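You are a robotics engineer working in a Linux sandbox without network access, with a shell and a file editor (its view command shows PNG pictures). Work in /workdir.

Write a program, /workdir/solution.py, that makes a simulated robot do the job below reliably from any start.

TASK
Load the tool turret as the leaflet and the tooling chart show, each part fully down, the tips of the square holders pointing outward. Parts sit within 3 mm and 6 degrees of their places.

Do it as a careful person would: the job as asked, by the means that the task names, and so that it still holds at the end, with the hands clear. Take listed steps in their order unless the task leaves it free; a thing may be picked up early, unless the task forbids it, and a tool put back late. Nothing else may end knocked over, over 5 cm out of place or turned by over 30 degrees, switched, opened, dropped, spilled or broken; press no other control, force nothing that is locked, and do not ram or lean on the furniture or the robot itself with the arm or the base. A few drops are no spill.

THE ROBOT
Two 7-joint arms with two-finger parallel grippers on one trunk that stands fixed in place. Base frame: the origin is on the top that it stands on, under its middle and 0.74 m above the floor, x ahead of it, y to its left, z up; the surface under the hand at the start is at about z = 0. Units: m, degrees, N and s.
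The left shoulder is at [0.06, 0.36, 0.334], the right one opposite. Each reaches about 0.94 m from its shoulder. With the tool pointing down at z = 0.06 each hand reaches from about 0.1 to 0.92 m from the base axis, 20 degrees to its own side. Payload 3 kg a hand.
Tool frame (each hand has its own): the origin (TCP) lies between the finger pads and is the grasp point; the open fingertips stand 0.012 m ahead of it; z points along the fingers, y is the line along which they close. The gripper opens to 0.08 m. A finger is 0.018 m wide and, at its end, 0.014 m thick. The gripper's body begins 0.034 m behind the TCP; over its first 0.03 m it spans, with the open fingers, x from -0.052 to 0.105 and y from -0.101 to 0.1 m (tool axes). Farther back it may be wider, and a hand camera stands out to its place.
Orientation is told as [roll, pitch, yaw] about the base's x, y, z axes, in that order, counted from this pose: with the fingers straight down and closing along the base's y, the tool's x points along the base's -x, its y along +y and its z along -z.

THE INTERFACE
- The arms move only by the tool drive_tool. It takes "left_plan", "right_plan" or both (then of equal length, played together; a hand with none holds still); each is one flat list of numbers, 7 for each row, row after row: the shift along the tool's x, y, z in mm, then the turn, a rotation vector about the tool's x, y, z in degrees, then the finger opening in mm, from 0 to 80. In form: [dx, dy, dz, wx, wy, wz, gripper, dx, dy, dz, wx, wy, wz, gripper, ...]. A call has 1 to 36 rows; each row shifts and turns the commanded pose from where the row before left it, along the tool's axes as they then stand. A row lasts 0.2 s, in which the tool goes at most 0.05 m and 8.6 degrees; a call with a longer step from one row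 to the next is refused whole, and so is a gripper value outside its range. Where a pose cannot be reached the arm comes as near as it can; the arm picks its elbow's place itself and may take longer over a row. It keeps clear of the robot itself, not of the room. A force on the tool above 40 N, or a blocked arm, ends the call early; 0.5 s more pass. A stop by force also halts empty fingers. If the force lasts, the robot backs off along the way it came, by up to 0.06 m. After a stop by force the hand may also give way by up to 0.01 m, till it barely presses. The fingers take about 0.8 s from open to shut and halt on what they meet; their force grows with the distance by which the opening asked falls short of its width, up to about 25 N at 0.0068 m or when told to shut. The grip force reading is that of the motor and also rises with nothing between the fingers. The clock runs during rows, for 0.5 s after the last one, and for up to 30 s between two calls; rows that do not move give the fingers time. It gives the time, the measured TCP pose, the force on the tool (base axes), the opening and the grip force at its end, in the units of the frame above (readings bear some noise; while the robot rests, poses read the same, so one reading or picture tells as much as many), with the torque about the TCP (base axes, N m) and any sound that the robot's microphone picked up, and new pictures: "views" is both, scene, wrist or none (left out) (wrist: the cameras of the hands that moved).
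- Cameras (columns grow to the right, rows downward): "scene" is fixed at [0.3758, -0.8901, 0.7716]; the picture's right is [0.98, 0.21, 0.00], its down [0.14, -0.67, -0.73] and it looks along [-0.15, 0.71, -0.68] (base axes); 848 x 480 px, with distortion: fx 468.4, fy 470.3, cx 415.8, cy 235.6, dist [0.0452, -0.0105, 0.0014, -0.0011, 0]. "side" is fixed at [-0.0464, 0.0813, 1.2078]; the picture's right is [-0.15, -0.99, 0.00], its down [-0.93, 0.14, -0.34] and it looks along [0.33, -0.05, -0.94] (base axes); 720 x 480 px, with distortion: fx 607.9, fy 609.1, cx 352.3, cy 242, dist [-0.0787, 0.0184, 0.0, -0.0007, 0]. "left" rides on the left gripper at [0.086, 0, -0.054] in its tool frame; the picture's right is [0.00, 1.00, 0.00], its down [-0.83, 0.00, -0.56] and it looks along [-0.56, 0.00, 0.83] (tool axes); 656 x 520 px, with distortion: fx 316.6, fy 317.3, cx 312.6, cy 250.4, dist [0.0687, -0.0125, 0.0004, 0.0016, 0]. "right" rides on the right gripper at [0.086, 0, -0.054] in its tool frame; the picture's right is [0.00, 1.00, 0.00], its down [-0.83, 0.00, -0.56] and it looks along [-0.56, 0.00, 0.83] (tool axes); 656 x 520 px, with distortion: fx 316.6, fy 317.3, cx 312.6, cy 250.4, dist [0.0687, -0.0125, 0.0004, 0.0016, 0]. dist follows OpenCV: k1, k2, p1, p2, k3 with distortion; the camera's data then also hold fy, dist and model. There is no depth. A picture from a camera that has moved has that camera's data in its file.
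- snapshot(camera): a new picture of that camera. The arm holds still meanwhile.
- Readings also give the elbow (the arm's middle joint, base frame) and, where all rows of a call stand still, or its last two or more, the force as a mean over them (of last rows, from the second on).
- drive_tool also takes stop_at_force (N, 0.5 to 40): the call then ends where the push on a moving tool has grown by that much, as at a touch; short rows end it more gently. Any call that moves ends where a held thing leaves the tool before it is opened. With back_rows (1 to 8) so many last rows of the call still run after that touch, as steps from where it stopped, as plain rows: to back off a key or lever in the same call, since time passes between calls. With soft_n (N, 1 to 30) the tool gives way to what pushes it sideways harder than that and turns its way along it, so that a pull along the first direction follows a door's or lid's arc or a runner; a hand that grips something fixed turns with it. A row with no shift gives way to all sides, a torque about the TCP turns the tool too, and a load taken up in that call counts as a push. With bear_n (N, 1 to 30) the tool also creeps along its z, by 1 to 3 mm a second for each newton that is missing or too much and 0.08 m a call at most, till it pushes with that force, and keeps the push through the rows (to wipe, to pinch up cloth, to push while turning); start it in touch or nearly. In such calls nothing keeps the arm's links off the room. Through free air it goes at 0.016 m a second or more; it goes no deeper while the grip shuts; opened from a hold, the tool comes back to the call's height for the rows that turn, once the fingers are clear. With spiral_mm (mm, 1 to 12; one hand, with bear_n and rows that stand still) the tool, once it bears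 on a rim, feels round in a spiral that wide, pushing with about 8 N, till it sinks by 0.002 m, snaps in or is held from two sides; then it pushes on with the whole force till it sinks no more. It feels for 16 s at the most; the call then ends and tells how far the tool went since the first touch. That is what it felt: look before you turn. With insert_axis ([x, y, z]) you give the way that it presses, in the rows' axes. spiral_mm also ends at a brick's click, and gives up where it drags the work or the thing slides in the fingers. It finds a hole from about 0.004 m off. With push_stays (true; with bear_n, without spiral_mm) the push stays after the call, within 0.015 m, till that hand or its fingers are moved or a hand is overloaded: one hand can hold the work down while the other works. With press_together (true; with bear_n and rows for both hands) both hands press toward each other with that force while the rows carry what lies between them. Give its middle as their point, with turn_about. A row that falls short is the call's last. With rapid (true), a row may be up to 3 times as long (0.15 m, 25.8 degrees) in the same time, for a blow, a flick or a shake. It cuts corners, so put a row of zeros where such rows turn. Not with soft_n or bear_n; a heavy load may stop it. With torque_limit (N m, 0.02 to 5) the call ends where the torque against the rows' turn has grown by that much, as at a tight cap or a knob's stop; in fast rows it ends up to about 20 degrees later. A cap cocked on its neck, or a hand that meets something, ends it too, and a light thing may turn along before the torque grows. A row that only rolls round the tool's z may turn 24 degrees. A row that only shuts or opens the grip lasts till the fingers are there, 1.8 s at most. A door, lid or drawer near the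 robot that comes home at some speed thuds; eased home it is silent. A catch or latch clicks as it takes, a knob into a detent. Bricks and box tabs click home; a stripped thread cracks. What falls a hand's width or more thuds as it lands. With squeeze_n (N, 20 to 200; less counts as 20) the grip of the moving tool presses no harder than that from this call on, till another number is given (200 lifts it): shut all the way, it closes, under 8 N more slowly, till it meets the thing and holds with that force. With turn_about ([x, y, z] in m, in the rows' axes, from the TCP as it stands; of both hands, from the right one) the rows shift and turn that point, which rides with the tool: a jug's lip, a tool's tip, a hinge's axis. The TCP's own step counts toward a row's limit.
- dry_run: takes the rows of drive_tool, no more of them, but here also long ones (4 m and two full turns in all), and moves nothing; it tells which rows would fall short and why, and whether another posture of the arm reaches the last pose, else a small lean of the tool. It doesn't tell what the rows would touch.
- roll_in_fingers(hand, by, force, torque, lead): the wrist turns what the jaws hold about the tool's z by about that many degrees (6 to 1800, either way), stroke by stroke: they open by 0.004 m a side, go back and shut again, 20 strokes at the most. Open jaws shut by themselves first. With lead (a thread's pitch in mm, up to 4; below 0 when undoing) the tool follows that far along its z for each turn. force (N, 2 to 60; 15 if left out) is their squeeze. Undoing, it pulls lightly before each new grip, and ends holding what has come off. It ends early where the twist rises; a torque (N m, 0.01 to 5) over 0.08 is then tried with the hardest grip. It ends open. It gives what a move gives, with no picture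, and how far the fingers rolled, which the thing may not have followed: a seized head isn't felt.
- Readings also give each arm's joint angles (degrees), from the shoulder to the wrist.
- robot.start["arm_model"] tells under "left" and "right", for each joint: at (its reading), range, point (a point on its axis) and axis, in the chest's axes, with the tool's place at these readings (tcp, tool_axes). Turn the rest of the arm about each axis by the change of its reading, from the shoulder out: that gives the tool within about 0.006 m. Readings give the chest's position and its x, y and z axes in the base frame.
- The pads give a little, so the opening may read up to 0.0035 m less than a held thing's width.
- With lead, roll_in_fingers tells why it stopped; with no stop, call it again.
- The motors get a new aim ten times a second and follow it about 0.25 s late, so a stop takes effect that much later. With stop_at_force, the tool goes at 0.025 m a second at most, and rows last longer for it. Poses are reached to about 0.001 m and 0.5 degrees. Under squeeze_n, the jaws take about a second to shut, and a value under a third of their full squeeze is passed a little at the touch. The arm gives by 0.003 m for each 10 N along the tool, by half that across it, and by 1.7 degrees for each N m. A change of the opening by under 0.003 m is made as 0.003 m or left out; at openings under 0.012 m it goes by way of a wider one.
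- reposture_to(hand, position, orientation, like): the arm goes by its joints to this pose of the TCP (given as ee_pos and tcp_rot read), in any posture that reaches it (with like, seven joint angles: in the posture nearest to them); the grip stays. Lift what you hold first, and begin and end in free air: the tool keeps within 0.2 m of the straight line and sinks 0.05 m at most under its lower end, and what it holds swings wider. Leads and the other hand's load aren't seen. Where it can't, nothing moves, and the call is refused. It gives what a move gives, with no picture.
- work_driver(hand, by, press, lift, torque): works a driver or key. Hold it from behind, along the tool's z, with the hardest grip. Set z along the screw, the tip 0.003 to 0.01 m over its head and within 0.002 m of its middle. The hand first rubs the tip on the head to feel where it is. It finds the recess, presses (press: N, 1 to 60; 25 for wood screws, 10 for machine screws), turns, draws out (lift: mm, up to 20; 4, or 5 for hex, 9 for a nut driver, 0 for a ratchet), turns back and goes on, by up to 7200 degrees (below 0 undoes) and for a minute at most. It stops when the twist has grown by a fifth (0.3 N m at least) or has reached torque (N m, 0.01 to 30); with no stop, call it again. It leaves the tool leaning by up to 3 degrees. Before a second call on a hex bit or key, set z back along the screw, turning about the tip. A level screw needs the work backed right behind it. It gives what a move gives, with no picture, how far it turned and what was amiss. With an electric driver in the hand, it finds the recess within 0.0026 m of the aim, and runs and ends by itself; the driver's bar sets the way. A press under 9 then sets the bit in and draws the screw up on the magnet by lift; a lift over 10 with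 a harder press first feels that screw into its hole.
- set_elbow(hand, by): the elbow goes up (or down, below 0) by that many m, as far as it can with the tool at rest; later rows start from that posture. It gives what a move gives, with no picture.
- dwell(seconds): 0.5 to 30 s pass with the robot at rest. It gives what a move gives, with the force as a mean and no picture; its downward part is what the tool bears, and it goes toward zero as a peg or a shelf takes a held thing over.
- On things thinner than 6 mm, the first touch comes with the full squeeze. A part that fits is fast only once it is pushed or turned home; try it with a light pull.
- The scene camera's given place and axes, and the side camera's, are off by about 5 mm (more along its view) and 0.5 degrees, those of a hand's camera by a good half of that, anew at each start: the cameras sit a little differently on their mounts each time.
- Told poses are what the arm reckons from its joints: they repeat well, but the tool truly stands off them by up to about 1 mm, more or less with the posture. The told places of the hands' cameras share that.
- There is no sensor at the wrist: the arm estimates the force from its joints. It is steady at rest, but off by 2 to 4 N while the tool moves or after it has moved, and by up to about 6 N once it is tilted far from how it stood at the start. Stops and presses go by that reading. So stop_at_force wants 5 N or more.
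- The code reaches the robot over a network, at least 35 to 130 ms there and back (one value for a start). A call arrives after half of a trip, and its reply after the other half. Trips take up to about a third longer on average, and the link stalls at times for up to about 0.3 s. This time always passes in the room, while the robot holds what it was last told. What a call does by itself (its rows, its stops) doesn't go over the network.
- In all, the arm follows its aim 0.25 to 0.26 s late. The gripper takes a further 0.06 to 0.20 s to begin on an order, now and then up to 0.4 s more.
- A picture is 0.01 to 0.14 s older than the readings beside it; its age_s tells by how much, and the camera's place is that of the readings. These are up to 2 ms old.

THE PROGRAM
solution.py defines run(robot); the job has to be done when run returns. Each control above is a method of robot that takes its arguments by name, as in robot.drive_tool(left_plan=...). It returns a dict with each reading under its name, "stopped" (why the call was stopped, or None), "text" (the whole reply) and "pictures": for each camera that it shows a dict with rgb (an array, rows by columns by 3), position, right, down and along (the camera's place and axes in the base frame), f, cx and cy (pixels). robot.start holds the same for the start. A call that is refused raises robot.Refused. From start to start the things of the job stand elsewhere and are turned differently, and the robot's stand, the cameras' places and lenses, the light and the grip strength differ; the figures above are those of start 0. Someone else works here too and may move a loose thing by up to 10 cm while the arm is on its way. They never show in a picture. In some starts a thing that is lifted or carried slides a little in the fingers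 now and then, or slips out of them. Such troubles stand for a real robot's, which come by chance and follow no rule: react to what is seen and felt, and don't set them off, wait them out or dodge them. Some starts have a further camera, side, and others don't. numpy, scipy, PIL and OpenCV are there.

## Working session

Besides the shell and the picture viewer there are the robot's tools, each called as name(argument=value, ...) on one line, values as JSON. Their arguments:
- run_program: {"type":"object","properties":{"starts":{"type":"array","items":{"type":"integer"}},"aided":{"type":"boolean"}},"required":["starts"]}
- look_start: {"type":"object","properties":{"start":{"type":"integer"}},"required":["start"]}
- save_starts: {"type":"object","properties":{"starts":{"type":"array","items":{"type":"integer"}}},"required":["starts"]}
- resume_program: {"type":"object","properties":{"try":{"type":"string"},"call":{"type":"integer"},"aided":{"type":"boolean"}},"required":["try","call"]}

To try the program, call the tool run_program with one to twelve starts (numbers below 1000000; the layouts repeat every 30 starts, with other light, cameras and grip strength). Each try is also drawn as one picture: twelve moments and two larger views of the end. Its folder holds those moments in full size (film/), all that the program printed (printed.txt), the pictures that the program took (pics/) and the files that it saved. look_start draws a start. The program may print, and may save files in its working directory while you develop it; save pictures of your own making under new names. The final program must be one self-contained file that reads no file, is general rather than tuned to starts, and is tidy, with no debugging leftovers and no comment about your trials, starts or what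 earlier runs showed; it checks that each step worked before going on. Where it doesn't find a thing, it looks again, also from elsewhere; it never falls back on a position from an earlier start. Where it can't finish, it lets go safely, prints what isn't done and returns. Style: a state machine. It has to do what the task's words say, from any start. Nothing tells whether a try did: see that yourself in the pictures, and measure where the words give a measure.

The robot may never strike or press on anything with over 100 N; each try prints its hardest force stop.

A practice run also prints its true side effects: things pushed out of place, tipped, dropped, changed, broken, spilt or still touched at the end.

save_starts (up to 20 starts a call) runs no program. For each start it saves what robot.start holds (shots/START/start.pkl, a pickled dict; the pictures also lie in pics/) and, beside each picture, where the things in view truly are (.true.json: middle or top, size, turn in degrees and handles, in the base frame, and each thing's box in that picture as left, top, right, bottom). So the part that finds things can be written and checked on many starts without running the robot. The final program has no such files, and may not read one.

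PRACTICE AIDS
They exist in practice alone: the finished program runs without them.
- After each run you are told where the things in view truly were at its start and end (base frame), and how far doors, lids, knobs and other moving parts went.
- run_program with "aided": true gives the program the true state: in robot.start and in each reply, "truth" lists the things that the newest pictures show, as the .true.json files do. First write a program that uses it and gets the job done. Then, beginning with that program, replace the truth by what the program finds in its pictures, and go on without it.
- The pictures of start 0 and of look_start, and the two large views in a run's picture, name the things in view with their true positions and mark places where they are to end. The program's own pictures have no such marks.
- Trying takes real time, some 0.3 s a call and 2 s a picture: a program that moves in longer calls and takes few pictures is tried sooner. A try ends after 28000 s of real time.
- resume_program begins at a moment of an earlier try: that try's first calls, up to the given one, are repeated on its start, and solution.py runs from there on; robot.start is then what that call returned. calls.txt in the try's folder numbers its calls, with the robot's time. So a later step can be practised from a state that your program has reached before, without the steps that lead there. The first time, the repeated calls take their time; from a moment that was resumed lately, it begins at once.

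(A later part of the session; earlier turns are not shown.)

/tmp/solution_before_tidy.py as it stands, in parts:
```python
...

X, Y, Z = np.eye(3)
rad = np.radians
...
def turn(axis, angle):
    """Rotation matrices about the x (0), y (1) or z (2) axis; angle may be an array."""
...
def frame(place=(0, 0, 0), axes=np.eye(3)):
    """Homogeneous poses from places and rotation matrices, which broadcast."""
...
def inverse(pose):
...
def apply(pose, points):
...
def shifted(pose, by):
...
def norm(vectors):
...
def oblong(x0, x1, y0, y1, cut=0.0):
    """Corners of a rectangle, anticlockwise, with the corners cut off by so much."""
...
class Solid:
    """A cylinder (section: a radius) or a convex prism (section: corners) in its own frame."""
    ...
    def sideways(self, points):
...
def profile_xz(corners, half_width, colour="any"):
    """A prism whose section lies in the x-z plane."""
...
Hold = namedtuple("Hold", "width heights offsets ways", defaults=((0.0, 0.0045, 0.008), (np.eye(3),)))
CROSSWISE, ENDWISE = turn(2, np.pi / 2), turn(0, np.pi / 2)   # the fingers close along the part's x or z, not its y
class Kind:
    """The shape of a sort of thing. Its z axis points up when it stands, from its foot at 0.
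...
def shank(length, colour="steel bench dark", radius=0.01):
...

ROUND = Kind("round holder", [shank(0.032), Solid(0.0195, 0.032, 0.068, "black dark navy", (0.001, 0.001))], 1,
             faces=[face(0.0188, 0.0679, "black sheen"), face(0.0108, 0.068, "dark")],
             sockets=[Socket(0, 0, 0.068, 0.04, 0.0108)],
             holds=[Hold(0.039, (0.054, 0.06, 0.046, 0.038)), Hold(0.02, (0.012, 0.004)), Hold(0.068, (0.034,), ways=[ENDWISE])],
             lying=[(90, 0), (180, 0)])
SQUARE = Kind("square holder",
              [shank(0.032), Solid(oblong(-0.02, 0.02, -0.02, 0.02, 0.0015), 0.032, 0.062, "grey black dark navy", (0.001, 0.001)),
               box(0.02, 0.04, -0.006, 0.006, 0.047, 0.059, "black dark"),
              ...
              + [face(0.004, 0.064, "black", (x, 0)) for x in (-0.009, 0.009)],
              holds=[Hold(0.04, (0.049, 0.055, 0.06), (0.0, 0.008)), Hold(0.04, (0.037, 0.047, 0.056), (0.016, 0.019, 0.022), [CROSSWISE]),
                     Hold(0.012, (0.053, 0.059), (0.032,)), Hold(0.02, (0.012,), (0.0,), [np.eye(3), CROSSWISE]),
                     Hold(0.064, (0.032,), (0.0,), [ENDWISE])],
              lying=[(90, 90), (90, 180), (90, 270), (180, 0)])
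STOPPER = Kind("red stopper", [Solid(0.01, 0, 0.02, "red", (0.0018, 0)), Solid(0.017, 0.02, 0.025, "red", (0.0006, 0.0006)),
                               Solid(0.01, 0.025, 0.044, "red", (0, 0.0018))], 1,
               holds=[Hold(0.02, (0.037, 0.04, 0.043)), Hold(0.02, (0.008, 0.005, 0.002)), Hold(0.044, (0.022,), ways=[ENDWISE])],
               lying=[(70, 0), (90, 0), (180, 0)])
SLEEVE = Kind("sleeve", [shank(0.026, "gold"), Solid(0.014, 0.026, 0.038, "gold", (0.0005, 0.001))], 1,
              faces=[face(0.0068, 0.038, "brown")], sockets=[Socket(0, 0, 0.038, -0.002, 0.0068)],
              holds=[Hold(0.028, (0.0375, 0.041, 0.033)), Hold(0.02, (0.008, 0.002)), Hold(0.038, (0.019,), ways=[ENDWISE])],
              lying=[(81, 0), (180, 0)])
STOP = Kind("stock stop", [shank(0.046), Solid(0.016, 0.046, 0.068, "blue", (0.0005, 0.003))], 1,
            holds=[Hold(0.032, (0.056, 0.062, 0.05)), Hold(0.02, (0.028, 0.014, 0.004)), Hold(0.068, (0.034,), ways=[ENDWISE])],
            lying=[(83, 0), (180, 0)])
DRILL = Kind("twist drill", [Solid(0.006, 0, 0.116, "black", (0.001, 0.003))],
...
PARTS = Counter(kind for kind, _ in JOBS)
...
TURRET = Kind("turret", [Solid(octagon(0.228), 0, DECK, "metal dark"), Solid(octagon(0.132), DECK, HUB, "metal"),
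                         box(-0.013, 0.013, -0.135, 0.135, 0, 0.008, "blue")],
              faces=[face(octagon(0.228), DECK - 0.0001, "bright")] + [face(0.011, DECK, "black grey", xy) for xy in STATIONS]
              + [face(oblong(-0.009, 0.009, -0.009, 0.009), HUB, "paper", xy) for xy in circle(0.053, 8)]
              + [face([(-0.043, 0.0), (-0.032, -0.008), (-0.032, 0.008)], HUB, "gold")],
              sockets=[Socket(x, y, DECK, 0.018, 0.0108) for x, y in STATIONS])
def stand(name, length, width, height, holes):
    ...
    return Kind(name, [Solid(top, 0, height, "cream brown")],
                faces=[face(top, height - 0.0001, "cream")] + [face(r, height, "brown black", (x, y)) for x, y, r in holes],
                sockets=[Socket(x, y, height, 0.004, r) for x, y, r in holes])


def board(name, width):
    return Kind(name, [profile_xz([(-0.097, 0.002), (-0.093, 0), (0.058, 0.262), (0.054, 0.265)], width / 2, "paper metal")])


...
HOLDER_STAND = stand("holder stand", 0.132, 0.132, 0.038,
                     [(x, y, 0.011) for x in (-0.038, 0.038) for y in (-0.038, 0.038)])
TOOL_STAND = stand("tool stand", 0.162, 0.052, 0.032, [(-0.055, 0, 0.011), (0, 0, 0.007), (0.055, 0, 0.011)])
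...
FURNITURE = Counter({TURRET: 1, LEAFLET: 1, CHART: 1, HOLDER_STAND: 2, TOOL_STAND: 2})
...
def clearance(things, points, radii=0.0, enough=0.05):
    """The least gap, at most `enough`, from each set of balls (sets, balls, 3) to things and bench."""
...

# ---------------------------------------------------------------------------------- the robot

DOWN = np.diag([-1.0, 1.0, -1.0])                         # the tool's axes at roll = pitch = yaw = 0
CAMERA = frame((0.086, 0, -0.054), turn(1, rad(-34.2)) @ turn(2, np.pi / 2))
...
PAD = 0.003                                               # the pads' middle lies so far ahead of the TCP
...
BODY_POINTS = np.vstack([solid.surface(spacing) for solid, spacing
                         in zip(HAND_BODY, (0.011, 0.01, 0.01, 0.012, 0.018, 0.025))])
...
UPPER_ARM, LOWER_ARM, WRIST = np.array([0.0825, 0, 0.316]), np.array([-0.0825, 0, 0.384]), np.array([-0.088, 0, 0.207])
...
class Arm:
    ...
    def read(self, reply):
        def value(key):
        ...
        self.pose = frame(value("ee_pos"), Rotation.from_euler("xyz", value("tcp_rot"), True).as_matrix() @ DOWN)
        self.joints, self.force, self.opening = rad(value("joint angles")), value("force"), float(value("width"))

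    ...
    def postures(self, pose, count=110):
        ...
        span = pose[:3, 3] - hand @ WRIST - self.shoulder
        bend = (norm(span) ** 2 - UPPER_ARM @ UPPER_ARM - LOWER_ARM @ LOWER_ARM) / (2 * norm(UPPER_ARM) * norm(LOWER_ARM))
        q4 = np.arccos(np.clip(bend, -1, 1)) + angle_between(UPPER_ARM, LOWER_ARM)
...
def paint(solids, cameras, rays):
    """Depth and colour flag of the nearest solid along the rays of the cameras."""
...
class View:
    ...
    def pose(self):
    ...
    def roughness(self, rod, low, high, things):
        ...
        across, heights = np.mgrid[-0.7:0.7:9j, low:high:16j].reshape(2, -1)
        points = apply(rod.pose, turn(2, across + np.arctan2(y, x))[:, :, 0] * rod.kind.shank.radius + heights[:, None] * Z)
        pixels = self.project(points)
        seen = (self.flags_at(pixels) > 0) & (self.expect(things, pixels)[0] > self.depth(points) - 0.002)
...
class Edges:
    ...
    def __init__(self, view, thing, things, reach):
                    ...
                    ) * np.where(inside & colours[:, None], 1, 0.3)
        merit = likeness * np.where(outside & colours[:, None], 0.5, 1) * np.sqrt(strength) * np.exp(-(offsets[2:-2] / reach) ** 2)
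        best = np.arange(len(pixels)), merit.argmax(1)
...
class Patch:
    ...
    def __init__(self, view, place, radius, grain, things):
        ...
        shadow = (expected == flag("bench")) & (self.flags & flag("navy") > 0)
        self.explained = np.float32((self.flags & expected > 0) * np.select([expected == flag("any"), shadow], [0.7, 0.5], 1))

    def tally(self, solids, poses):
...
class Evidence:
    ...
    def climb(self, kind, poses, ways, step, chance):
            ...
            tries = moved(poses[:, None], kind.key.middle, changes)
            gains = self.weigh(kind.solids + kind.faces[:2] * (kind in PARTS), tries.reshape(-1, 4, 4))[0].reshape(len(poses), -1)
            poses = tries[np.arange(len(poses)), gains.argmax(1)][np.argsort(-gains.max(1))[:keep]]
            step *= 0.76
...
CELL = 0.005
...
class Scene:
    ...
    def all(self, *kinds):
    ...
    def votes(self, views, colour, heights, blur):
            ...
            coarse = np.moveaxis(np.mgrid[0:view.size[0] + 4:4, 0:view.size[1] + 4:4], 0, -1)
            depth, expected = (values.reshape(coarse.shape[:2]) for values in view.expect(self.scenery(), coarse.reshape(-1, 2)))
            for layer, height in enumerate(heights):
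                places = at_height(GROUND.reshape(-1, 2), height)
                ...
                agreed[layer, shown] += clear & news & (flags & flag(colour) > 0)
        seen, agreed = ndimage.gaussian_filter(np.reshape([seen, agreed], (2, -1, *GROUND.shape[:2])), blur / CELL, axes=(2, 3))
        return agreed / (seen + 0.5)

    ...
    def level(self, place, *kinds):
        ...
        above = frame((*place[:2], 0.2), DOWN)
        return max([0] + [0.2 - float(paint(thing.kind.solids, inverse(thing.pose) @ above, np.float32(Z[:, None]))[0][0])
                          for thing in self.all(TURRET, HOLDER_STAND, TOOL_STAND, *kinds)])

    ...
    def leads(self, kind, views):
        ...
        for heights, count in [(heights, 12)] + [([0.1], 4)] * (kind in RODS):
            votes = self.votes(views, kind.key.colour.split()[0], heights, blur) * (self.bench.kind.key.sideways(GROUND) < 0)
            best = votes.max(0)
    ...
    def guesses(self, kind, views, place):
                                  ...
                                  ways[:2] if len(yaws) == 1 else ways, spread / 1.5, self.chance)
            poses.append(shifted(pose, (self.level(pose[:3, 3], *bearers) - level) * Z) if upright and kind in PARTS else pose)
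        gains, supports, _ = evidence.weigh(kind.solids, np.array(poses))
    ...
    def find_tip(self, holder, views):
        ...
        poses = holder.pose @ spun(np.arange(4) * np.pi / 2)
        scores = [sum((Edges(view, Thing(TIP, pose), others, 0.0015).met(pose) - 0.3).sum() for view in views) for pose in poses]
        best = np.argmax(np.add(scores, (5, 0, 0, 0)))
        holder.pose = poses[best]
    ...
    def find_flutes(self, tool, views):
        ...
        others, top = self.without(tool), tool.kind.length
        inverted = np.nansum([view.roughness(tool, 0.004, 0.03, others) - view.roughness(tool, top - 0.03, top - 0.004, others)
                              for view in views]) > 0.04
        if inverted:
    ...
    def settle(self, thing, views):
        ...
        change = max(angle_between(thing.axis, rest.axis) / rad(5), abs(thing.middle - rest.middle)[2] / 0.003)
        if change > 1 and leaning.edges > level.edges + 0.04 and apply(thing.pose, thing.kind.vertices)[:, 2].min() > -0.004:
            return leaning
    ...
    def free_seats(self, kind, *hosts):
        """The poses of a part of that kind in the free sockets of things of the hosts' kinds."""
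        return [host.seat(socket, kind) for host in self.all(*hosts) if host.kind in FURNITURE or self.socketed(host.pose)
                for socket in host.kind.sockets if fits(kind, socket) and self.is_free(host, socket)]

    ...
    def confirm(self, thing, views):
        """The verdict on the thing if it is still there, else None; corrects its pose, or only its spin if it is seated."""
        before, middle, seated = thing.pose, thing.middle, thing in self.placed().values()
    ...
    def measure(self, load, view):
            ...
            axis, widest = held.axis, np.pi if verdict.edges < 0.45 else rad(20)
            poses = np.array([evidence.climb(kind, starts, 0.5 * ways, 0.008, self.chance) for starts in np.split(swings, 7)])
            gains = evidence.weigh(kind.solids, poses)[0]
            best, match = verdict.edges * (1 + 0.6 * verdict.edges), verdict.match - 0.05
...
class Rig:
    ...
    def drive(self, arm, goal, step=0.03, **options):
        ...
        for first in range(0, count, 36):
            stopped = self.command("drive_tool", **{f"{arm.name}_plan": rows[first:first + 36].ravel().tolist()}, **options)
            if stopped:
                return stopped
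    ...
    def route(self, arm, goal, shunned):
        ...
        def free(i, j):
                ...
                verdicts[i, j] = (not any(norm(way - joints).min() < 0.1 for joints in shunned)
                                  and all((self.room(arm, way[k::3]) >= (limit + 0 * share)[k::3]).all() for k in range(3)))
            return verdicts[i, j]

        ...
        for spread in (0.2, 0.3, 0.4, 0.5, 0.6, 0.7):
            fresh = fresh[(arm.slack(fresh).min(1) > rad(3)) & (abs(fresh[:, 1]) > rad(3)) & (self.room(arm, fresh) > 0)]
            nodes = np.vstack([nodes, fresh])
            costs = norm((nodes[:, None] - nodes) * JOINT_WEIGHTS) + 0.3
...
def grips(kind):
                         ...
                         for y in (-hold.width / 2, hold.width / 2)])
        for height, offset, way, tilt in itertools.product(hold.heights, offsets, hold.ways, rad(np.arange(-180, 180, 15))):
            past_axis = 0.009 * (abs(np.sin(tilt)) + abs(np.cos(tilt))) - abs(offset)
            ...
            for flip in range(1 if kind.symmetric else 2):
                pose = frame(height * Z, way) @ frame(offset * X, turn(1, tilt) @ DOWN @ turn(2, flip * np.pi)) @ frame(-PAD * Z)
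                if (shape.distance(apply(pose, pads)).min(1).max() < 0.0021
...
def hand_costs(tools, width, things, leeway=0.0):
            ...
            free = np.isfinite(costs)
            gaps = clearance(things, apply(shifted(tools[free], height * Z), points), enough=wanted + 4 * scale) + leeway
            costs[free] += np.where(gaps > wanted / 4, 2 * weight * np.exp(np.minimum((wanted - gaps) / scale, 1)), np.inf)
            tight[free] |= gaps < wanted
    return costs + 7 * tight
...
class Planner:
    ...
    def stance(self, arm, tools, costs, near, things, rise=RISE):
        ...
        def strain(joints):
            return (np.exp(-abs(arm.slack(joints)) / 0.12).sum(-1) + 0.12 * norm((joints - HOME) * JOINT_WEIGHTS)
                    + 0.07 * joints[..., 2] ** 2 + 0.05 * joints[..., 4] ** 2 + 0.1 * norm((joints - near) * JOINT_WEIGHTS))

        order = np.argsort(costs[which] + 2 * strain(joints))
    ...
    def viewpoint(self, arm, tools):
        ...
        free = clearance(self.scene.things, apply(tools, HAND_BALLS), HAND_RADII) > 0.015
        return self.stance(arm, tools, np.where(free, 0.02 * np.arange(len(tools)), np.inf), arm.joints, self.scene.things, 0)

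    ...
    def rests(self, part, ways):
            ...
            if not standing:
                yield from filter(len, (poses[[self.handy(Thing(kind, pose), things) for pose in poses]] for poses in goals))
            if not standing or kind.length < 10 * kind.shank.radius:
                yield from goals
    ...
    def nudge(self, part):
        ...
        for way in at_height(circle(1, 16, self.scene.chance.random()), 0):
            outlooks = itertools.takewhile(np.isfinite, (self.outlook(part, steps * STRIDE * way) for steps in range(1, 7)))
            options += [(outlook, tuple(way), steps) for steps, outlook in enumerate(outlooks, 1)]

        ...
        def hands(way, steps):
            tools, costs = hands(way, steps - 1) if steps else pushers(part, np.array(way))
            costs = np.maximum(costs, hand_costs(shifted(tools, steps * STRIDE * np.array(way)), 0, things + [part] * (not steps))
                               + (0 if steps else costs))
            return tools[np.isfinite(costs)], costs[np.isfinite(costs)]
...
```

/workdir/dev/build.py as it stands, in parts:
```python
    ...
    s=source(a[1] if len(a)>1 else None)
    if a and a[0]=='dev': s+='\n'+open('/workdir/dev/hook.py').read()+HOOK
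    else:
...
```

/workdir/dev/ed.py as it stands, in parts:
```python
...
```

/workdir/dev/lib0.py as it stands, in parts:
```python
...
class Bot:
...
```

```bash
cd /workdir; cat src/p9_machine.py
```

```text
# ------------------------------------------------------------------------- the state machine

State = enum.Enum("State", "SURVEY CHOOSE APPROACH NUDGE GRIP LIFT CARRY ALIGN LOWER RELEASE "
                           "RECOVER REVIEW INSPECT LET_GO DONE")
IN_HAND, BELOW = 0.13, 0.22                               # how far a part is from the camera
MOST_TROUBLES, MOST_CARRIES, MOST_SEARCHES, MOST_ATTEMPTS = 30, 45, 3, 4


class Loader:
    """Each state is the method of that name; it checks its own result and returns the next state."""

    def __init__(self, robot):
        self.rig = Rig(robot)
        self.scene = self.rig.scene
        self.planner = Planner(self.rig)
        self.eyes = Eyes(self.planner)
        self.arm = self.rig.arms[0]
        self.plan = None                                  # the carry in hand
        self.target = None                                # the tool pose that the hand is making for
        self.doubt = None                                 # the place to look at after a trouble
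        self.doubted = []                                 # places where a thing was missed, and looked for since
        self.retaken = Counter()                          # by kind, how often a load was hard to make out
        self.troubles = self.carries = self.searches = self.attempts = 0
        self.inspected = False

    def run(self):
        state = State.SURVEY
        while state is not State.DONE:
            try:
                trace("state", state.name)
                state = getattr(self, state.name.lower())()
            except (Trouble, self.rig.robot.Refused, ValueError, LookupError, cv2.error) as trouble:
                print(f"{state.name.lower()}: {trouble}")
                trace("trouble", type(trouble).__name__, str(trouble), __import__("traceback").format_exc())
                self.troubles += 1
                if state in (State.GRIP, State.NUDGE):
                    self.planner.failed.append(self.target)
                state = (State.DONE if state is State.LET_GO else
                         State.RECOVER if self.troubles < MOST_TROUBLES else State.LET_GO)
        placed = self.scene.placed()
        undone = [f"{kind.name} in station {station}" for kind, station in JOBS if (kind, station) not in placed]
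        print("Not done: " + ", ".join(undone) if undone else "The turret is loaded.")

    def survey(self):
        """Finds all things, and how the cameras sit on the hands."""
        self.scene.things[:] = self.scene.all(MAST, FOOT) + [UNSEEN]
        for arm in self.rig.arms:
            self.rig.rise(arm, 0.34 - arm.pose[2, 3])
        views = self.eyes.everywhere(scatter=min(self.troubles, 1))
        self.scene.things.remove(UNSEEN)
        self.scene.balance(views)
        self.scene.find_bench(views)
        self.scene.search_furniture(views)
        if any(self.scene.missing()[kind] for kind in (TURRET, *BOARDS)):
            self.scene.bench = None
            raise Trouble("the turret or a board is not to be seen")
        self.scene.calibrate(views)
        self.scene.prop_boards(views)
        self.scene.search_parts(views)
        hub = self.scene.all(TURRET)[0].middle
        for arm in self.rig.arms[::-1]:
            views += self.eyes.around(hub, 0.22, arm)
        self.scene.calibrate(views)
        for part in self.scene.all(*PARTS):
            self.scene.confirm(part, views)
        self.doubt = hub
        return State.REVIEW if self.scene.missing() else State.CHOOSE

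    def choose(self):
        """Plans the next carry for the first step of the leaflet that is not done."""
        placed = self.scene.placed()
        steps = [[job for job in step if job not in placed] for step in STEPS]
        if not any(steps):
            return State.LET_GO if self.inspected else State.INSPECT
        jobs = next(filter(None, steps))
        self.plan = self.planner.next_carry(jobs, placed)
        trace("plan", self.plan)
        if self.plan and self.carries < MOST_CARRIES:
            self.arm, self.inspected = self.plan.arm, False
            return State.APPROACH
        self.searches += 1
        self.doubt = None
        for arm in self.rig.arms:
            arm.barred.clear()
        for part in self.scene.all(*dict(jobs)):
            if self.searches == 2 and part not in placed.values():
                self.scene.forget(part)
        return State.REVIEW if self.searches <= MOST_SEARCHES and not self.plan else State.LET_GO

    def sight(self, view):
        """Checks the part before the hand and its neighbours; tells by how far the aim had to change."""
        part, before = self.plan.part, self.plan.part.pose
        missed = [part] if view.shows(part, self.scene.things) and not self.scene.confirm(part, [view]) else []
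        for thing in missed + self.scene.gone(view):
            if all(norm(thing.middle - place) > 0.006 for place in self.doubted):
                self.doubted.append(thing.middle)
                self.doubt = thing.middle
                raise Trouble(f"a {thing.kind.name} is not where it was")
        aim, self.target = self.target, part.pose @ inverse(before) @ self.target
        return norm(self.target[:3, 3] - aim[:3, 3]) + 0.01 * norm(rotvec(self.target[:3, :3] @ aim[:3, :3].T))

    def approach(self):
        """Brings the open hand over the part, and looks whether it is still there."""
        arm, part = self.arm, self.plan.part
        self.target, self.doubt = self.plan.pick.tool, part.middle
        self.rig.park(self.rig.other(arm))
        width = self.plan.width
        self.rig.set_fingers(arm, opening_for(self.target, width, self.scene.without(part)) if width else 2 * PLAY)
        try:
            self.rig.travel(arm, self.plan.pick.hover)
        except NoWay:
            return State.CHOOSE
        self.carries += 1
        if self.sight(self.eyes.snap(arm, BELOW)) > 0.004:
            return State.CHOOSE
        return State.GRIP if width else State.NUDGE

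    def nudge(self):
        """Comes down behind a part that is hemmed in and pushes it gently toward the open; then seeks it anew."""
        arm, part, push = self.arm, self.plan.part, self.plan.goal
        self.rig.glide(arm, shifted(self.target, RISE * Z))
        self.rig.glide(arm, self.target, 0.005, force=7)
        self.rig.feel(arm, shifted(self.target, push), 0.004, 7)
        self.scene.forget(part)
        self.doubt = part.middle + (arm.pose - self.target)[:3, 3]
        self.rig.rise(arm, RISE)
        return State.REVIEW

    def grip(self):
        """Comes down round the part, shuts the fingers and checks their opening."""
        arm, part = self.arm, self.plan.part
        self.rig.glide(arm, shifted(self.target, RISE * Z))
        self.rig.glide(arm, self.target, 0.005, force=7)
        view = self.eyes.snap(arm, IN_HAND)
        correction = self.sight(view)
        inverted = self.scene.upside_down(part, view)
        if inverted:
            part.pose = part.pose @ STOPPER.end_for_end
        if inverted or correction > 0.012:
            self.rig.rise(arm, RISE)
            return State.CHOOSE
        if correction > 0.001:
            self.rig.glide(arm, self.target, 0.003, force=7)
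        opening = arm.asked
        self.rig.set_fingers(arm, 0)
        trace("grip", part, self.plan.width, arm.opening)
        if not -0.0035 < arm.opening - self.plan.width < 0.002:
            self.rig.set_fingers(arm, opening)
            self.scene.forget(part)
            raise Trouble(f"the fingers did not close on the {part.kind.name}")
        self.scene.things.remove(part)
        arm.load, self.attempts = Thing(part.kind, inverse(self.target) @ part.pose), 0
        return State.LIFT

    @property
    def wary(self):
        """Whether the load has to be set down in the open and taken anew."""
        return self.attempts > MOST_ATTEMPTS

    def measure(self, view):
        """Sees how the load lies in the fingers, and tells whether that is much as before and plain to see."""
        load, axis = self.arm.load, self.arm.load.axis
        edges = self.scene.measure(load, view).edges
        swung = angle_between(load.axis, axis) > rad(15)
        if not self.wary and edges < (0.6 if swung else 0.36 if self.retaken[load.kind] < 2 else 0):
            self.retaken[load.kind] += not swung
            self.attempts = MOST_ATTEMPTS + 1
        return not swung and not self.wary

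    def lift(self):
        """Lifts the part clear and looks how it lies in the fingers."""
        arm, part = self.arm, self.plan.part
        self.rig.rise(arm, RISE)
        self.check_hold()
        view = self.eyes.snap(arm, IN_HAND)
        self.measure(view)
        if self.scene.upside_down(Thing(part.kind, view.tool @ arm.load.pose), view):
            part.pose, arm.load.pose = part.pose @ STOPPER.end_for_end, arm.load.pose @ STOPPER.end_for_end
        return State.CARRY

    def carry(self):
        """Takes the load over its goal; failing that, or after mishaps, over a place where it can be set aside."""
        arm, plan = self.arm, self.plan
        self.attempts += 1
        ways = ways_to_let_go(plan.part.kind) + [DOWN @ arm.load.pose[:3, :3]]
        for goal in itertools.chain([plan.goal], self.planner.rests(plan.part, ways), [plan.part.pose]):
            if self.wary and self.scene.socketed(np.reshape(goal, (-1, 4, 4))[0]):
                continue
            for _ in range(3):
                stance = self.planner.set_down(arm, goal)
                if not stance:
                    break
                with contextlib.suppress(NoWay):
                    self.rig.travel(arm, stance.hover)
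                    self.plan = plan._replace(goal=stance.tool @ arm.load.pose, job=plan.job if goal is plan.goal else None)
                    return State.ALIGN
        raise Trouble(f"there is no place for the {plan.part.kind.name}")

    def aim(self):
        """Sees where the load is in the fingers and where its seat is; tells whether the stance still suits."""
        arm, goal = self.arm, self.plan.goal
        self.check_hold()
        before, view = goal @ inverse(arm.load.pose), self.eyes.snap(arm, IN_HAND)
        error = np.zeros(3)
        if self.plan.job:
            error = self.scene.register(view, Thing(arm.load.kind, view.tool @ arm.load.pose))
        self.measure(view)
        self.target = shifted(goal @ inverse(arm.load.pose), error)
        if self.wary and self.scene.socketed(goal):
            return False
        return norm(apply(self.target, BODY_POINTS) - apply(before, BODY_POINTS)).max() < 0.008 or self.attempts > 2 * MOST_ATTEMPTS

    def align(self):
        """Brings the load in line with its goal, and down to just above a socket."""
        arm = self.arm
        if not self.aim():
            return State.CARRY
        self.rig.glide(arm, shifted(self.target, RISE * Z))
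        if self.scene.socketed(self.plan.goal):
            heights = np.arange(0, RISE, 0.002)
            gaps = clearance(self.scene.things, apply(shifted(self.plan.goal, heights[:, None] * Z), arm.load.kind.shank.vertices))
            near = heights[min(np.argmax(gaps > 0.008) or len(heights), len(heights) - 1)]
            self.rig.glide(arm, shifted(self.target, near * Z), 0.005, force=8)
            if not self.aim():
                self.rig.rise(arm, RISE - near)
                return State.CARRY
            self.rig.glide(arm, shifted(self.target, near * Z), 0.003)
        return State.LOWER

    def lower(self):
        """Sets the load down till it bears; at a socket, feels for the hole if it stops on the rim."""
        arm = self.arm
        if self.press() > 0.003 and self.scene.socketed(self.plan.goal):
            down = (-arm.pose[2, :3]).tolist()
            self.rig.command("drive_tool", **{f"{arm.name}_plan": [0.0] * 14}, bear_n=8, spiral_mm=4, insert_axis=down)
            if (short := self.press()) > 0.003:
                raise Trouble(f"the {arm.load.kind.name} stops {short * 1000:.0f} mm short")
            if not self.measure(self.eyes.snap(arm, IN_HAND)):
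                raise Trouble(f"the {arm.load.kind.name} may have swung in the fingers")
        return State.RELEASE

    def press(self):
        """Goes straight down until the load bears; tells how far it is from being fully down."""
        arm = self.arm
        depth = arm.pose[2, 3] - self.target[2, 3] + (0.012 if self.wary else 0.002)
        self.check_hold()
        self.rig.feel(arm, shifted(arm.pose, -depth * Z), 0.0025, 10 if self.plan.job else 7)
        trace("lower", None, arm.pose[2, 3] - self.target[2, 3], arm.force)
        self.check_hold()
        return arm.pose[2, 3] - self.target[2, 3]

    def release(self):
        """Lets go, rises, and looks whether the part stays as it was set."""
        arm, part = self.arm, self.plan.part
        self.rig.set_fingers(arm, opening_for(arm.pose, round(arm.opening, 3), self.scene.things))
        arm.load, part.pose = None, self.plan.goal
        self.doubt = part.middle
        self.scene.things.append(part)
        self.planner.shifts[part] += not self.plan.job
        self.rig.rise(arm, RISE)
        view = self.eyes.snap(arm, BELOW)
        if self.plan.job:
            self.scene.register(view, part)
            self.searches = 0
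        verdict = view.shows(part, self.scene.things) and self.scene.confirm(part, [view])
        return State.CHOOSE if verdict and verdict.edges > (0.4 if self.plan.job else 0.5) else State.REVIEW

    def holds(self):
        return self.arm.load is not None and self.arm.opening > 0.008

    def check_hold(self):
        if not self.holds():
            raise Trouble(f"the {self.arm.load.kind.name} slipped out")

    def recover(self):
        """Gets the hand clear after a trouble; a part that is still held is carried on."""
        arm = self.arm
        if self.scene.bench is None:
            return State.SURVEY
        if self.holds():
            self.rig.rise(arm, 0.14 - (arm.pose @ arm.load.pose)[2, 3])
            self.attempts += 1
            self.measure(self.eyes.snap(arm, IN_HAND))
            return State.CARRY
        if arm.load:
            arm.load, self.doubt = None, arm.pose[:3, 3] * (1, 1, 0)
        self.rig.rise(arm, 0.22 - arm.pose[2, 3])
        return State.REVIEW

    def review(self):
        """Looks again where there is doubt; for what stays missing, over the whole bench and at the likeliest places."""
        views, visited = [], []
        self.scene.hints.clear()
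        if self.doubt is not None:
            views = self.eyes.around(self.doubt, 0.28)
            self.scene.review(views)
        if self.scene.missing() or not views:
            self.scene.review(views + self.eyes.everywhere(scatter=1))
        while len(visited) < 3 and (place := self.scene.best_hint(visited)) is not None:
            visited.append(place)
            self.scene.review(self.eyes.around(place, 0.24), lenient=True)
        trace("review", self.scene)
        return State.CHOOSE

    def inspect(self):
        """Looks at the loaded turret from all sides."""
        hub = self.scene.all(TURRET)[0].middle + 0.05 * Z
        self.scene.review([view for arm in self.rig.arms for view in self.eyes.around(hub, 0.28, arm)])
        self.inspected = True
        return State.CHOOSE

    def let_go(self):
        """Sets down what is still held, and takes both hands away."""
        arm = self.arm
        if self.holds():
            self.rig.feel(arm, shifted(arm.pose, -arm.pose[2, 3] * Z), 0.005, 7)
            self.rig.set_fingers(arm, arm.opening + 2 * PLAY)
        arm.load = None
        for arm in (arm, self.rig.other(arm)):
            self.rig.rise(arm, 0.22 - arm.pose[2, 3])
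            with contextlib.suppress(NoWay):
                self.rig.park(arm)
        return State.DONE


def run(robot):
    Loader(robot).run()
```

```bash
cd /workdir/dev && cat > /tmp/tidy.py <<'EOF'
import sys; sys.path.insert(0,'/workdir/dev')
from ed import sub
sub('p1_geometry.py',("X, Y, Z = np.eye(3)","X, _, Z = np.eye(3)"))
sub('p2_things.py',
("Hold(0.02, (0.012, 0.004)), Hold(0.068, (0.034,), ways=[ENDWISE])],","Hold(0.02, (0.012, 0.004)),\n                    Hold(0.068, (0.034,), ways=[ENDWISE])],"),
("[shank(0.032), Solid(oblong(-0.02, 0.02, -0.02, 0.02, 0.0015)","[shank(0.032),\n               Solid(oblong(-0.02, 0.02, -0.02, 0.02, 0.0015)"),
("(0.0, 0.008)), Hold(0.04, (0.037","(0.0, 0.008)),\n                     Hold(0.04, (0.037"),
('''STOPPER = Kind("red stopper", [Solid(0.01, 0, 0.02, "red", (0.0018, 0)), Solid(0.017, 0.02, 0.025, "red", (0.0006, 0.0006)),
                               Solid(0.01, 0.025''','''STOPPER = Kind("red stopper",
               [Solid(0.01, 0, 0.02, "red", (0.0018, 0)), Solid(0.017, 0.02, 0.025, "red", (0.0006, 0.0006)),
                Solid(0.01, 0.025'''),
("0.002)), Hold(0.044, (0.022,), ways","0.002)),\n                      Hold(0.044, (0.022,), ways"),
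("0.002)), Hold(0.038, (0.019,), ways","0.002)),\n                     Hold(0.038, (0.019,), ways"),
("0.014, 0.004)), Hold(0.068","0.014, 0.004)),\n                   Hold(0.068"),
('''DECK - 0.0001, "bright")] + [face''','''DECK - 0.0001, "bright")]\n              + [face'''),
('''height - 0.0001, "cream")] + [face''','''height - 0.0001, "cream")]\n                + [face'''),
('''    return Kind(name, [profile_xz([(-0.097, 0.002), (-0.093, 0), (0.058, 0.262), (0.054, 0.265)], width / 2, "paper metal")])''',
'''    return Kind(name, [profile_xz([(-0.097, 0.002), (-0.093, 0), (0.058, 0.262), (0.054, 0.265)],
                                  width / 2, "paper metal")])'''),
)
s=open('/workdir/src/p2_things.py').read()
if not s.endswith('\n\n'): pass
sub('p3_arm.py',
("        bend = (norm(span) ** 2 - UPPER_ARM @ UPPER_ARM - LOWER_ARM @ LOWER_ARM) / (2 * norm(UPPER_ARM) * norm(LOWER_ARM))",
 "        bend = ((norm(span) ** 2 - UPPER_ARM @ UPPER_ARM - LOWER_ARM @ LOWER_ARM)\n                / (2 * norm(UPPER_ARM) * norm(LOWER_ARM)))"),
('self.joints, self.force, self.opening = rad(value("joint angles")), value("force"), float(value("width"))',
 'self.joints, self.opening = rad(value("joint angles")), float(value("width"))'),
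("\n# ---------------------------------------------------------------------------------- the robot","\n\n# ---------------------------------------------------------------------------------- the robot"))
sub('p4_vision.py',
("        points = apply(rod.pose, turn(2, across + np.arctan2(y, x))[:, :, 0] * rod.kind.shank.radius + heights[:, None] * Z)",
 "        points = apply(rod.pose,\n                       turn(2, across + np.arctan2(y, x))[:, :, 0] * rod.kind.shank.radius + heights[:, None] * Z)"),
("        merit = likeness * np.where(outside & colours[:, None], 0.5, 1) * np.sqrt(strength) * np.exp(-(offsets[2:-2] / reach) ** 2)",
 "        merit = (likeness * np.where(outside & colours[:, None], 0.5, 1) * np.sqrt(strength)\n                 * np.exp(-(offsets[2:-2] / reach) ** 2))"),
("(self.flags & expected > 0) * np.select(","(self.flags & expected > 0)\n                                    * np.select("),
("kind.faces[:2] * (kind in PARTS), tries.reshape","kind.faces[:2] * (kind in PARTS),\n                               tries.reshape"),
)
sub('p5_scene.py',
("(values.reshape(coarse.shape[:2]) for values in view.expect","(values.reshape(coarse.shape[:2])\n                               for values in view.expect"),
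("*GROUND.shape[:2])), blur / CELL, axes","*GROUND.shape[:2])),\n                                               blur / CELL, axes"),
('''        return max([0] + [0.2 - float(paint(thing.kind.solids, inverse(thing.pose) @ above, np.float32(Z[:, None]))[0][0])
                          for thing in self.all(TURRET, HOLDER_STAND, TOOL_STAND, *kinds)])''',
'''        depths = [paint(thing.kind.solids, inverse(thing.pose) @ above, np.float32(Z[:, None]))[0][0]
                  for thing in self.all(TURRET, HOLDER_STAND, TOOL_STAND, *kinds)]
        return max([0] + [0.2 - float(depth) for depth in depths])'''),
("            votes = self.votes(views, kind.key.colour.split()[0], heights, blur) * (self.bench.kind.key.sideways(GROUND) < 0)",
 "            votes = (self.votes(views, kind.key.colour.split()[0], heights, blur)\n                     * (self.bench.kind.key.sideways(GROUND) < 0))"),
("            poses.append(shifted(pose, (self.level(pose[:3, 3], *bearers) - level) * Z) if upright and kind in PARTS else pose)",
 "            if upright and kind in PARTS:\n                pose = shifted(pose, (self.level(pose[:3, 3], *bearers) - level) * Z)\n            poses.append(pose)"),
(".sum() for view in views) for pose in poses]",".sum() for view in views)\n                  for pose in poses]"),
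('''view.roughness(tool, 0.004, 0.03, others) - view.roughness(tool, top - 0.03, top - 0.004, others)
                              for view in views]) > 0.04''','''view.roughness(tool, 0.004, 0.03, others)
                              - view.roughness(tool, top - 0.03, top - 0.004, others) for view in views]) > 0.04'''),
("        if change > 1 and leaning.edges > level.edges + 0.04 and apply(thing.pose, thing.kind.vertices)[:, 2].min() > -0.004:",
 "        lowest = apply(thing.pose, thing.kind.vertices)[:, 2].min()\n        if change > 1 and leaning.edges > level.edges + 0.04 and lowest > -0.004:"),
("for host in self.all(*hosts) if host.kind in FURNITURE","for host in self.all(*hosts)\n                if host.kind in FURNITURE"),
('''"""The verdict on the thing if it is still there, else None; corrects its pose, or only its spin if it is seated."""''',
 '''"""The verdict on the thing, or None if it is gone; corrects its pose, or only its spin if it is seated."""'''),
("0.008, self.chance) for starts in np.split","0.008, self.chance)\n                              for starts in np.split"),
)
sub('p6_motion.py',
('''            stopped = self.command("drive_tool", **{f"{arm.name}_plan": rows[first:first + 36].ravel().tolist()}, **options)''',
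'''            stopped = self.command("drive_tool", **{f"{arm.name}_plan": rows[first:first + 36].ravel().tolist()},
                                   **options)'''),
("(limit + 0 * share)[k::3]).all() for k in range(3)))","(limit + 0 * share)[k::3]).all()\n                                          for k in range(3)))"),
("(abs(fresh[:, 1]) > rad(3)) & (self.room","(abs(fresh[:, 1]) > rad(3))\n                          & (self.room"),
)
sub('p7_planning.py',
("        for height, offset, way, tilt in itertools.product(hold.heights, offsets, hold.ways, rad(np.arange(-180, 180, 15))):",
 "        tilts = rad(np.arange(-180, 180, 15))\n        for height, offset, way, tilt in itertools.product(hold.heights, offsets, hold.ways, tilts):"),
("                pose = frame(height * Z, way) @ frame(offset * X, turn(1, tilt) @ DOWN @ turn(2, flip * np.pi)) @ frame(-PAD * Z)",
 "                pose = (frame(height * Z, way) @ frame(offset * X, turn(1, tilt) @ DOWN @ turn(2, flip * np.pi))\n                        @ frame(-PAD * Z))"),
("            gaps = clearance(things, apply(shifted(tools[free], height * Z), points), enough=wanted + 4 * scale) + leeway",
 "            gaps = clearance(things, apply(shifted(tools[free], height * Z), points),\n                             enough=wanted + 4 * scale) + leeway"),
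("np.where(gaps > wanted / 4, 2 * weight","np.where(gaps > wanted / 4,\n                                    2 * weight"),
("joints[..., 4] ** 2 + 0.1 * norm","joints[..., 4] ** 2\n                    + 0.1 * norm"),
("        return self.stance(arm, tools, np.where(free, 0.02 * np.arange(len(tools)), np.inf), arm.joints, self.scene.things, 0)",
 "        costs = np.where(free, 0.02 * np.arange(len(tools)), np.inf)\n        return self.stance(arm, tools, costs, arm.joints, self.scene.things, 0)"),
("for pose in poses]] for poses in goals))","for pose in poses]]\n                                        for poses in goals))"),
("itertools.takewhile(np.isfinite, (self.outlook","itertools.takewhile(np.isfinite,\n                                           (self.outlook"),
('''            costs = np.maximum(costs, hand_costs(shifted(tools, steps * STRIDE * np.array(way)), 0, things + [part] * (not steps))
                               + (0 if steps else costs))''',
'''            here = hand_costs(shifted(tools, steps * STRIDE * np.array(way)), 0, things + [part] * (not steps))
            costs = np.maximum(costs, here + (0 if steps else costs))'''),
)
sub('p9_machine.py',
("goal=stance.tool @ arm.load.pose, job=","goal=stance.tool @ arm.load.pose,\n                                              job="),
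("        return norm(apply(self.target, BODY_POINTS) - apply(before, BODY_POINTS)).max() < 0.008 or self.attempts > 2 * MOST_ATTEMPTS",
 "        change = norm(apply(self.target, BODY_POINTS) - apply(before, BODY_POINTS)).max()\n        return change < 0.008 or self.attempts > 2 * MOST_ATTEMPTS"),
("            gaps = clearance(self.scene.things, apply(shifted(self.plan.goal, heights[:, None] * Z), arm.load.kind.shank.vertices))",
 "            gaps = clearance(self.scene.things,\n                             apply(shifted(self.plan.goal, heights[:, None] * Z), arm.load.kind.shank.vertices))"),
('"""Looks again where there is doubt; for what stays missing, over the whole bench and at the likeliest places."""',
 '"""Looks again where there is doubt; for what stays missing, over the whole bench and at likely places."""'),
("self.target[2, 3], arm.force)","self.target[2, 3], np.zeros(3))"),
)
EOF
python /tmp/tidy.py && cd /workdir && python dev/build.py final && python dev/lint.py && python - <<'EOF'
import ast,difflib
a=ast.unparse(ast.parse(open('/tmp/solution_before_tidy.py').read())).splitlines()
b=ast.unparse(ast.parse(open('/workdir/solution.py').read())).splitlines()
for l in difflib.unified_diff(a,b,lineterm='',n=0):
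    if not l.startswith('@@'): print(l[:190])
EOF
python -c "import solution"; python -m pyflakes solution.py 2>&1 | head; python -m pycodestyle --max-line-length=120 solution.py 2>&1 | head -20
```

```text
2182 lines
unused global _
2182 lines; 0 over 120
--- 
+++ 
-X, Y, Z = np.eye(3)
+X, _, Z = np.eye(3)
-        self.joints, self.force, self.opening = (rad(value('joint angles')), value('force'), float(value('width')))
+        self.joints, self.opening = (rad(value('joint angles')), float(value('width')))
-        return max([0] + [0.2 - float(paint(thing.kind.solids, inverse(thing.pose) @ above, np.float32(Z[:, None]))[0][0]) for thing in self.all(TURRET, HOLDER_STAND, TOOL_STAND, *kinds)])
+        depths = [paint(thing.kind.solids, inverse(thing.pose) @ above, np.float32(Z[:, None]))[0][0] for thing in self.all(TURRET, HOLDER_STAND, TOOL_STAND, *kinds)]
+        return max([0] + [0.2 - float(depth) for depth in depths])
-            poses.append(shifted(pose, (self.level(pose[:3, 3], *bearers) - level) * Z) if upright and kind in PARTS else pose)
+            if upright and kind in PARTS:
+                pose = shifted(pose, (self.level(pose[:3, 3], *bearers) - level) * Z)
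+            poses.append(pose)
-        if change > 1 and leaning.edges > level.edges + 0.04 and (apply(thing.pose, thing.kind.vertices)[:, 2].min() > -0.004):
+        lowest = apply(thing.pose, thing.kind.vertices)[:, 2].min()
+        if change > 1 and leaning.edges > level.edges + 0.04 and (lowest > -0.004):
-        """The verdict on the thing if it is still there, else None; corrects its pose, or only its spin if it is seated."""
+        """The verdict on the thing, or None if it is gone; corrects its pose, or only its spin if it is seated."""
-        for height, offset, way, tilt in itertools.product(hold.heights, offsets, hold.ways, rad(np.arange(-180, 180, 15))):
+        tilts = rad(np.arange(-180, 180, 15))
+        for height, offset, way, tilt in itertools.product(hold.heights, offsets, hold.ways, tilts):
-        return self.stance(arm, tools, np.where(free, 0.02 * np.arange(len(tools)), np.inf), arm.joints, self.scene.things, 0)
+        costs = np.where(free, 0.02 * np.arange(len(tools)), np.inf)
+        return self.stance(arm, tools, costs, arm.joints, self.scene.things, 0)
-            costs = np.maximum(costs, hand_costs(shifted(tools, steps * STRIDE * np.array(way)), 0, things + [part] * (not steps)) + (0 if steps else costs))
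+            here = hand_costs(shifted(tools, steps * STRIDE * np.array(way)), 0, things + [part] * (not steps))
+            costs = np.maximum(costs, here + (0 if steps else costs))
-        return norm(apply(self.target, BODY_POINTS) - apply(before, BODY_POINTS)).max() < 0.008 or self.attempts > 2 * MOST_ATTEMPTS
+        change = norm(apply(self.target, BODY_POINTS) - apply(before, BODY_POINTS)).max()
+        return change < 0.008 or self.attempts > 2 * MOST_ATTEMPTS
-        """Looks again where there is doubt; for what stays missing, over the whole bench and at the likeliest places."""
+        """Looks again where there is doubt; for what stays missing, over the whole bench and at likely places."""
python3.13: No module named pyflakes
python3.13: No module named pycodestyle
```

```bash
cd /workdir/dev && python -c "
from ed import sub
sub('p1_geometry.py',('X, _, Z = np.eye(3)','X, Z = np.eye(3)[[0, 2]]'))" && cd /workdir && python dev/build.py final && python dev/lint.py && python -c "import solution" && cp solution.py dev/final_a.py && md5sum solution.py
```

```text
2182 lines
2182 lines; 0 over 120
d170e06d43e280750adfdb0d5ef1b7fc  solution.py
```

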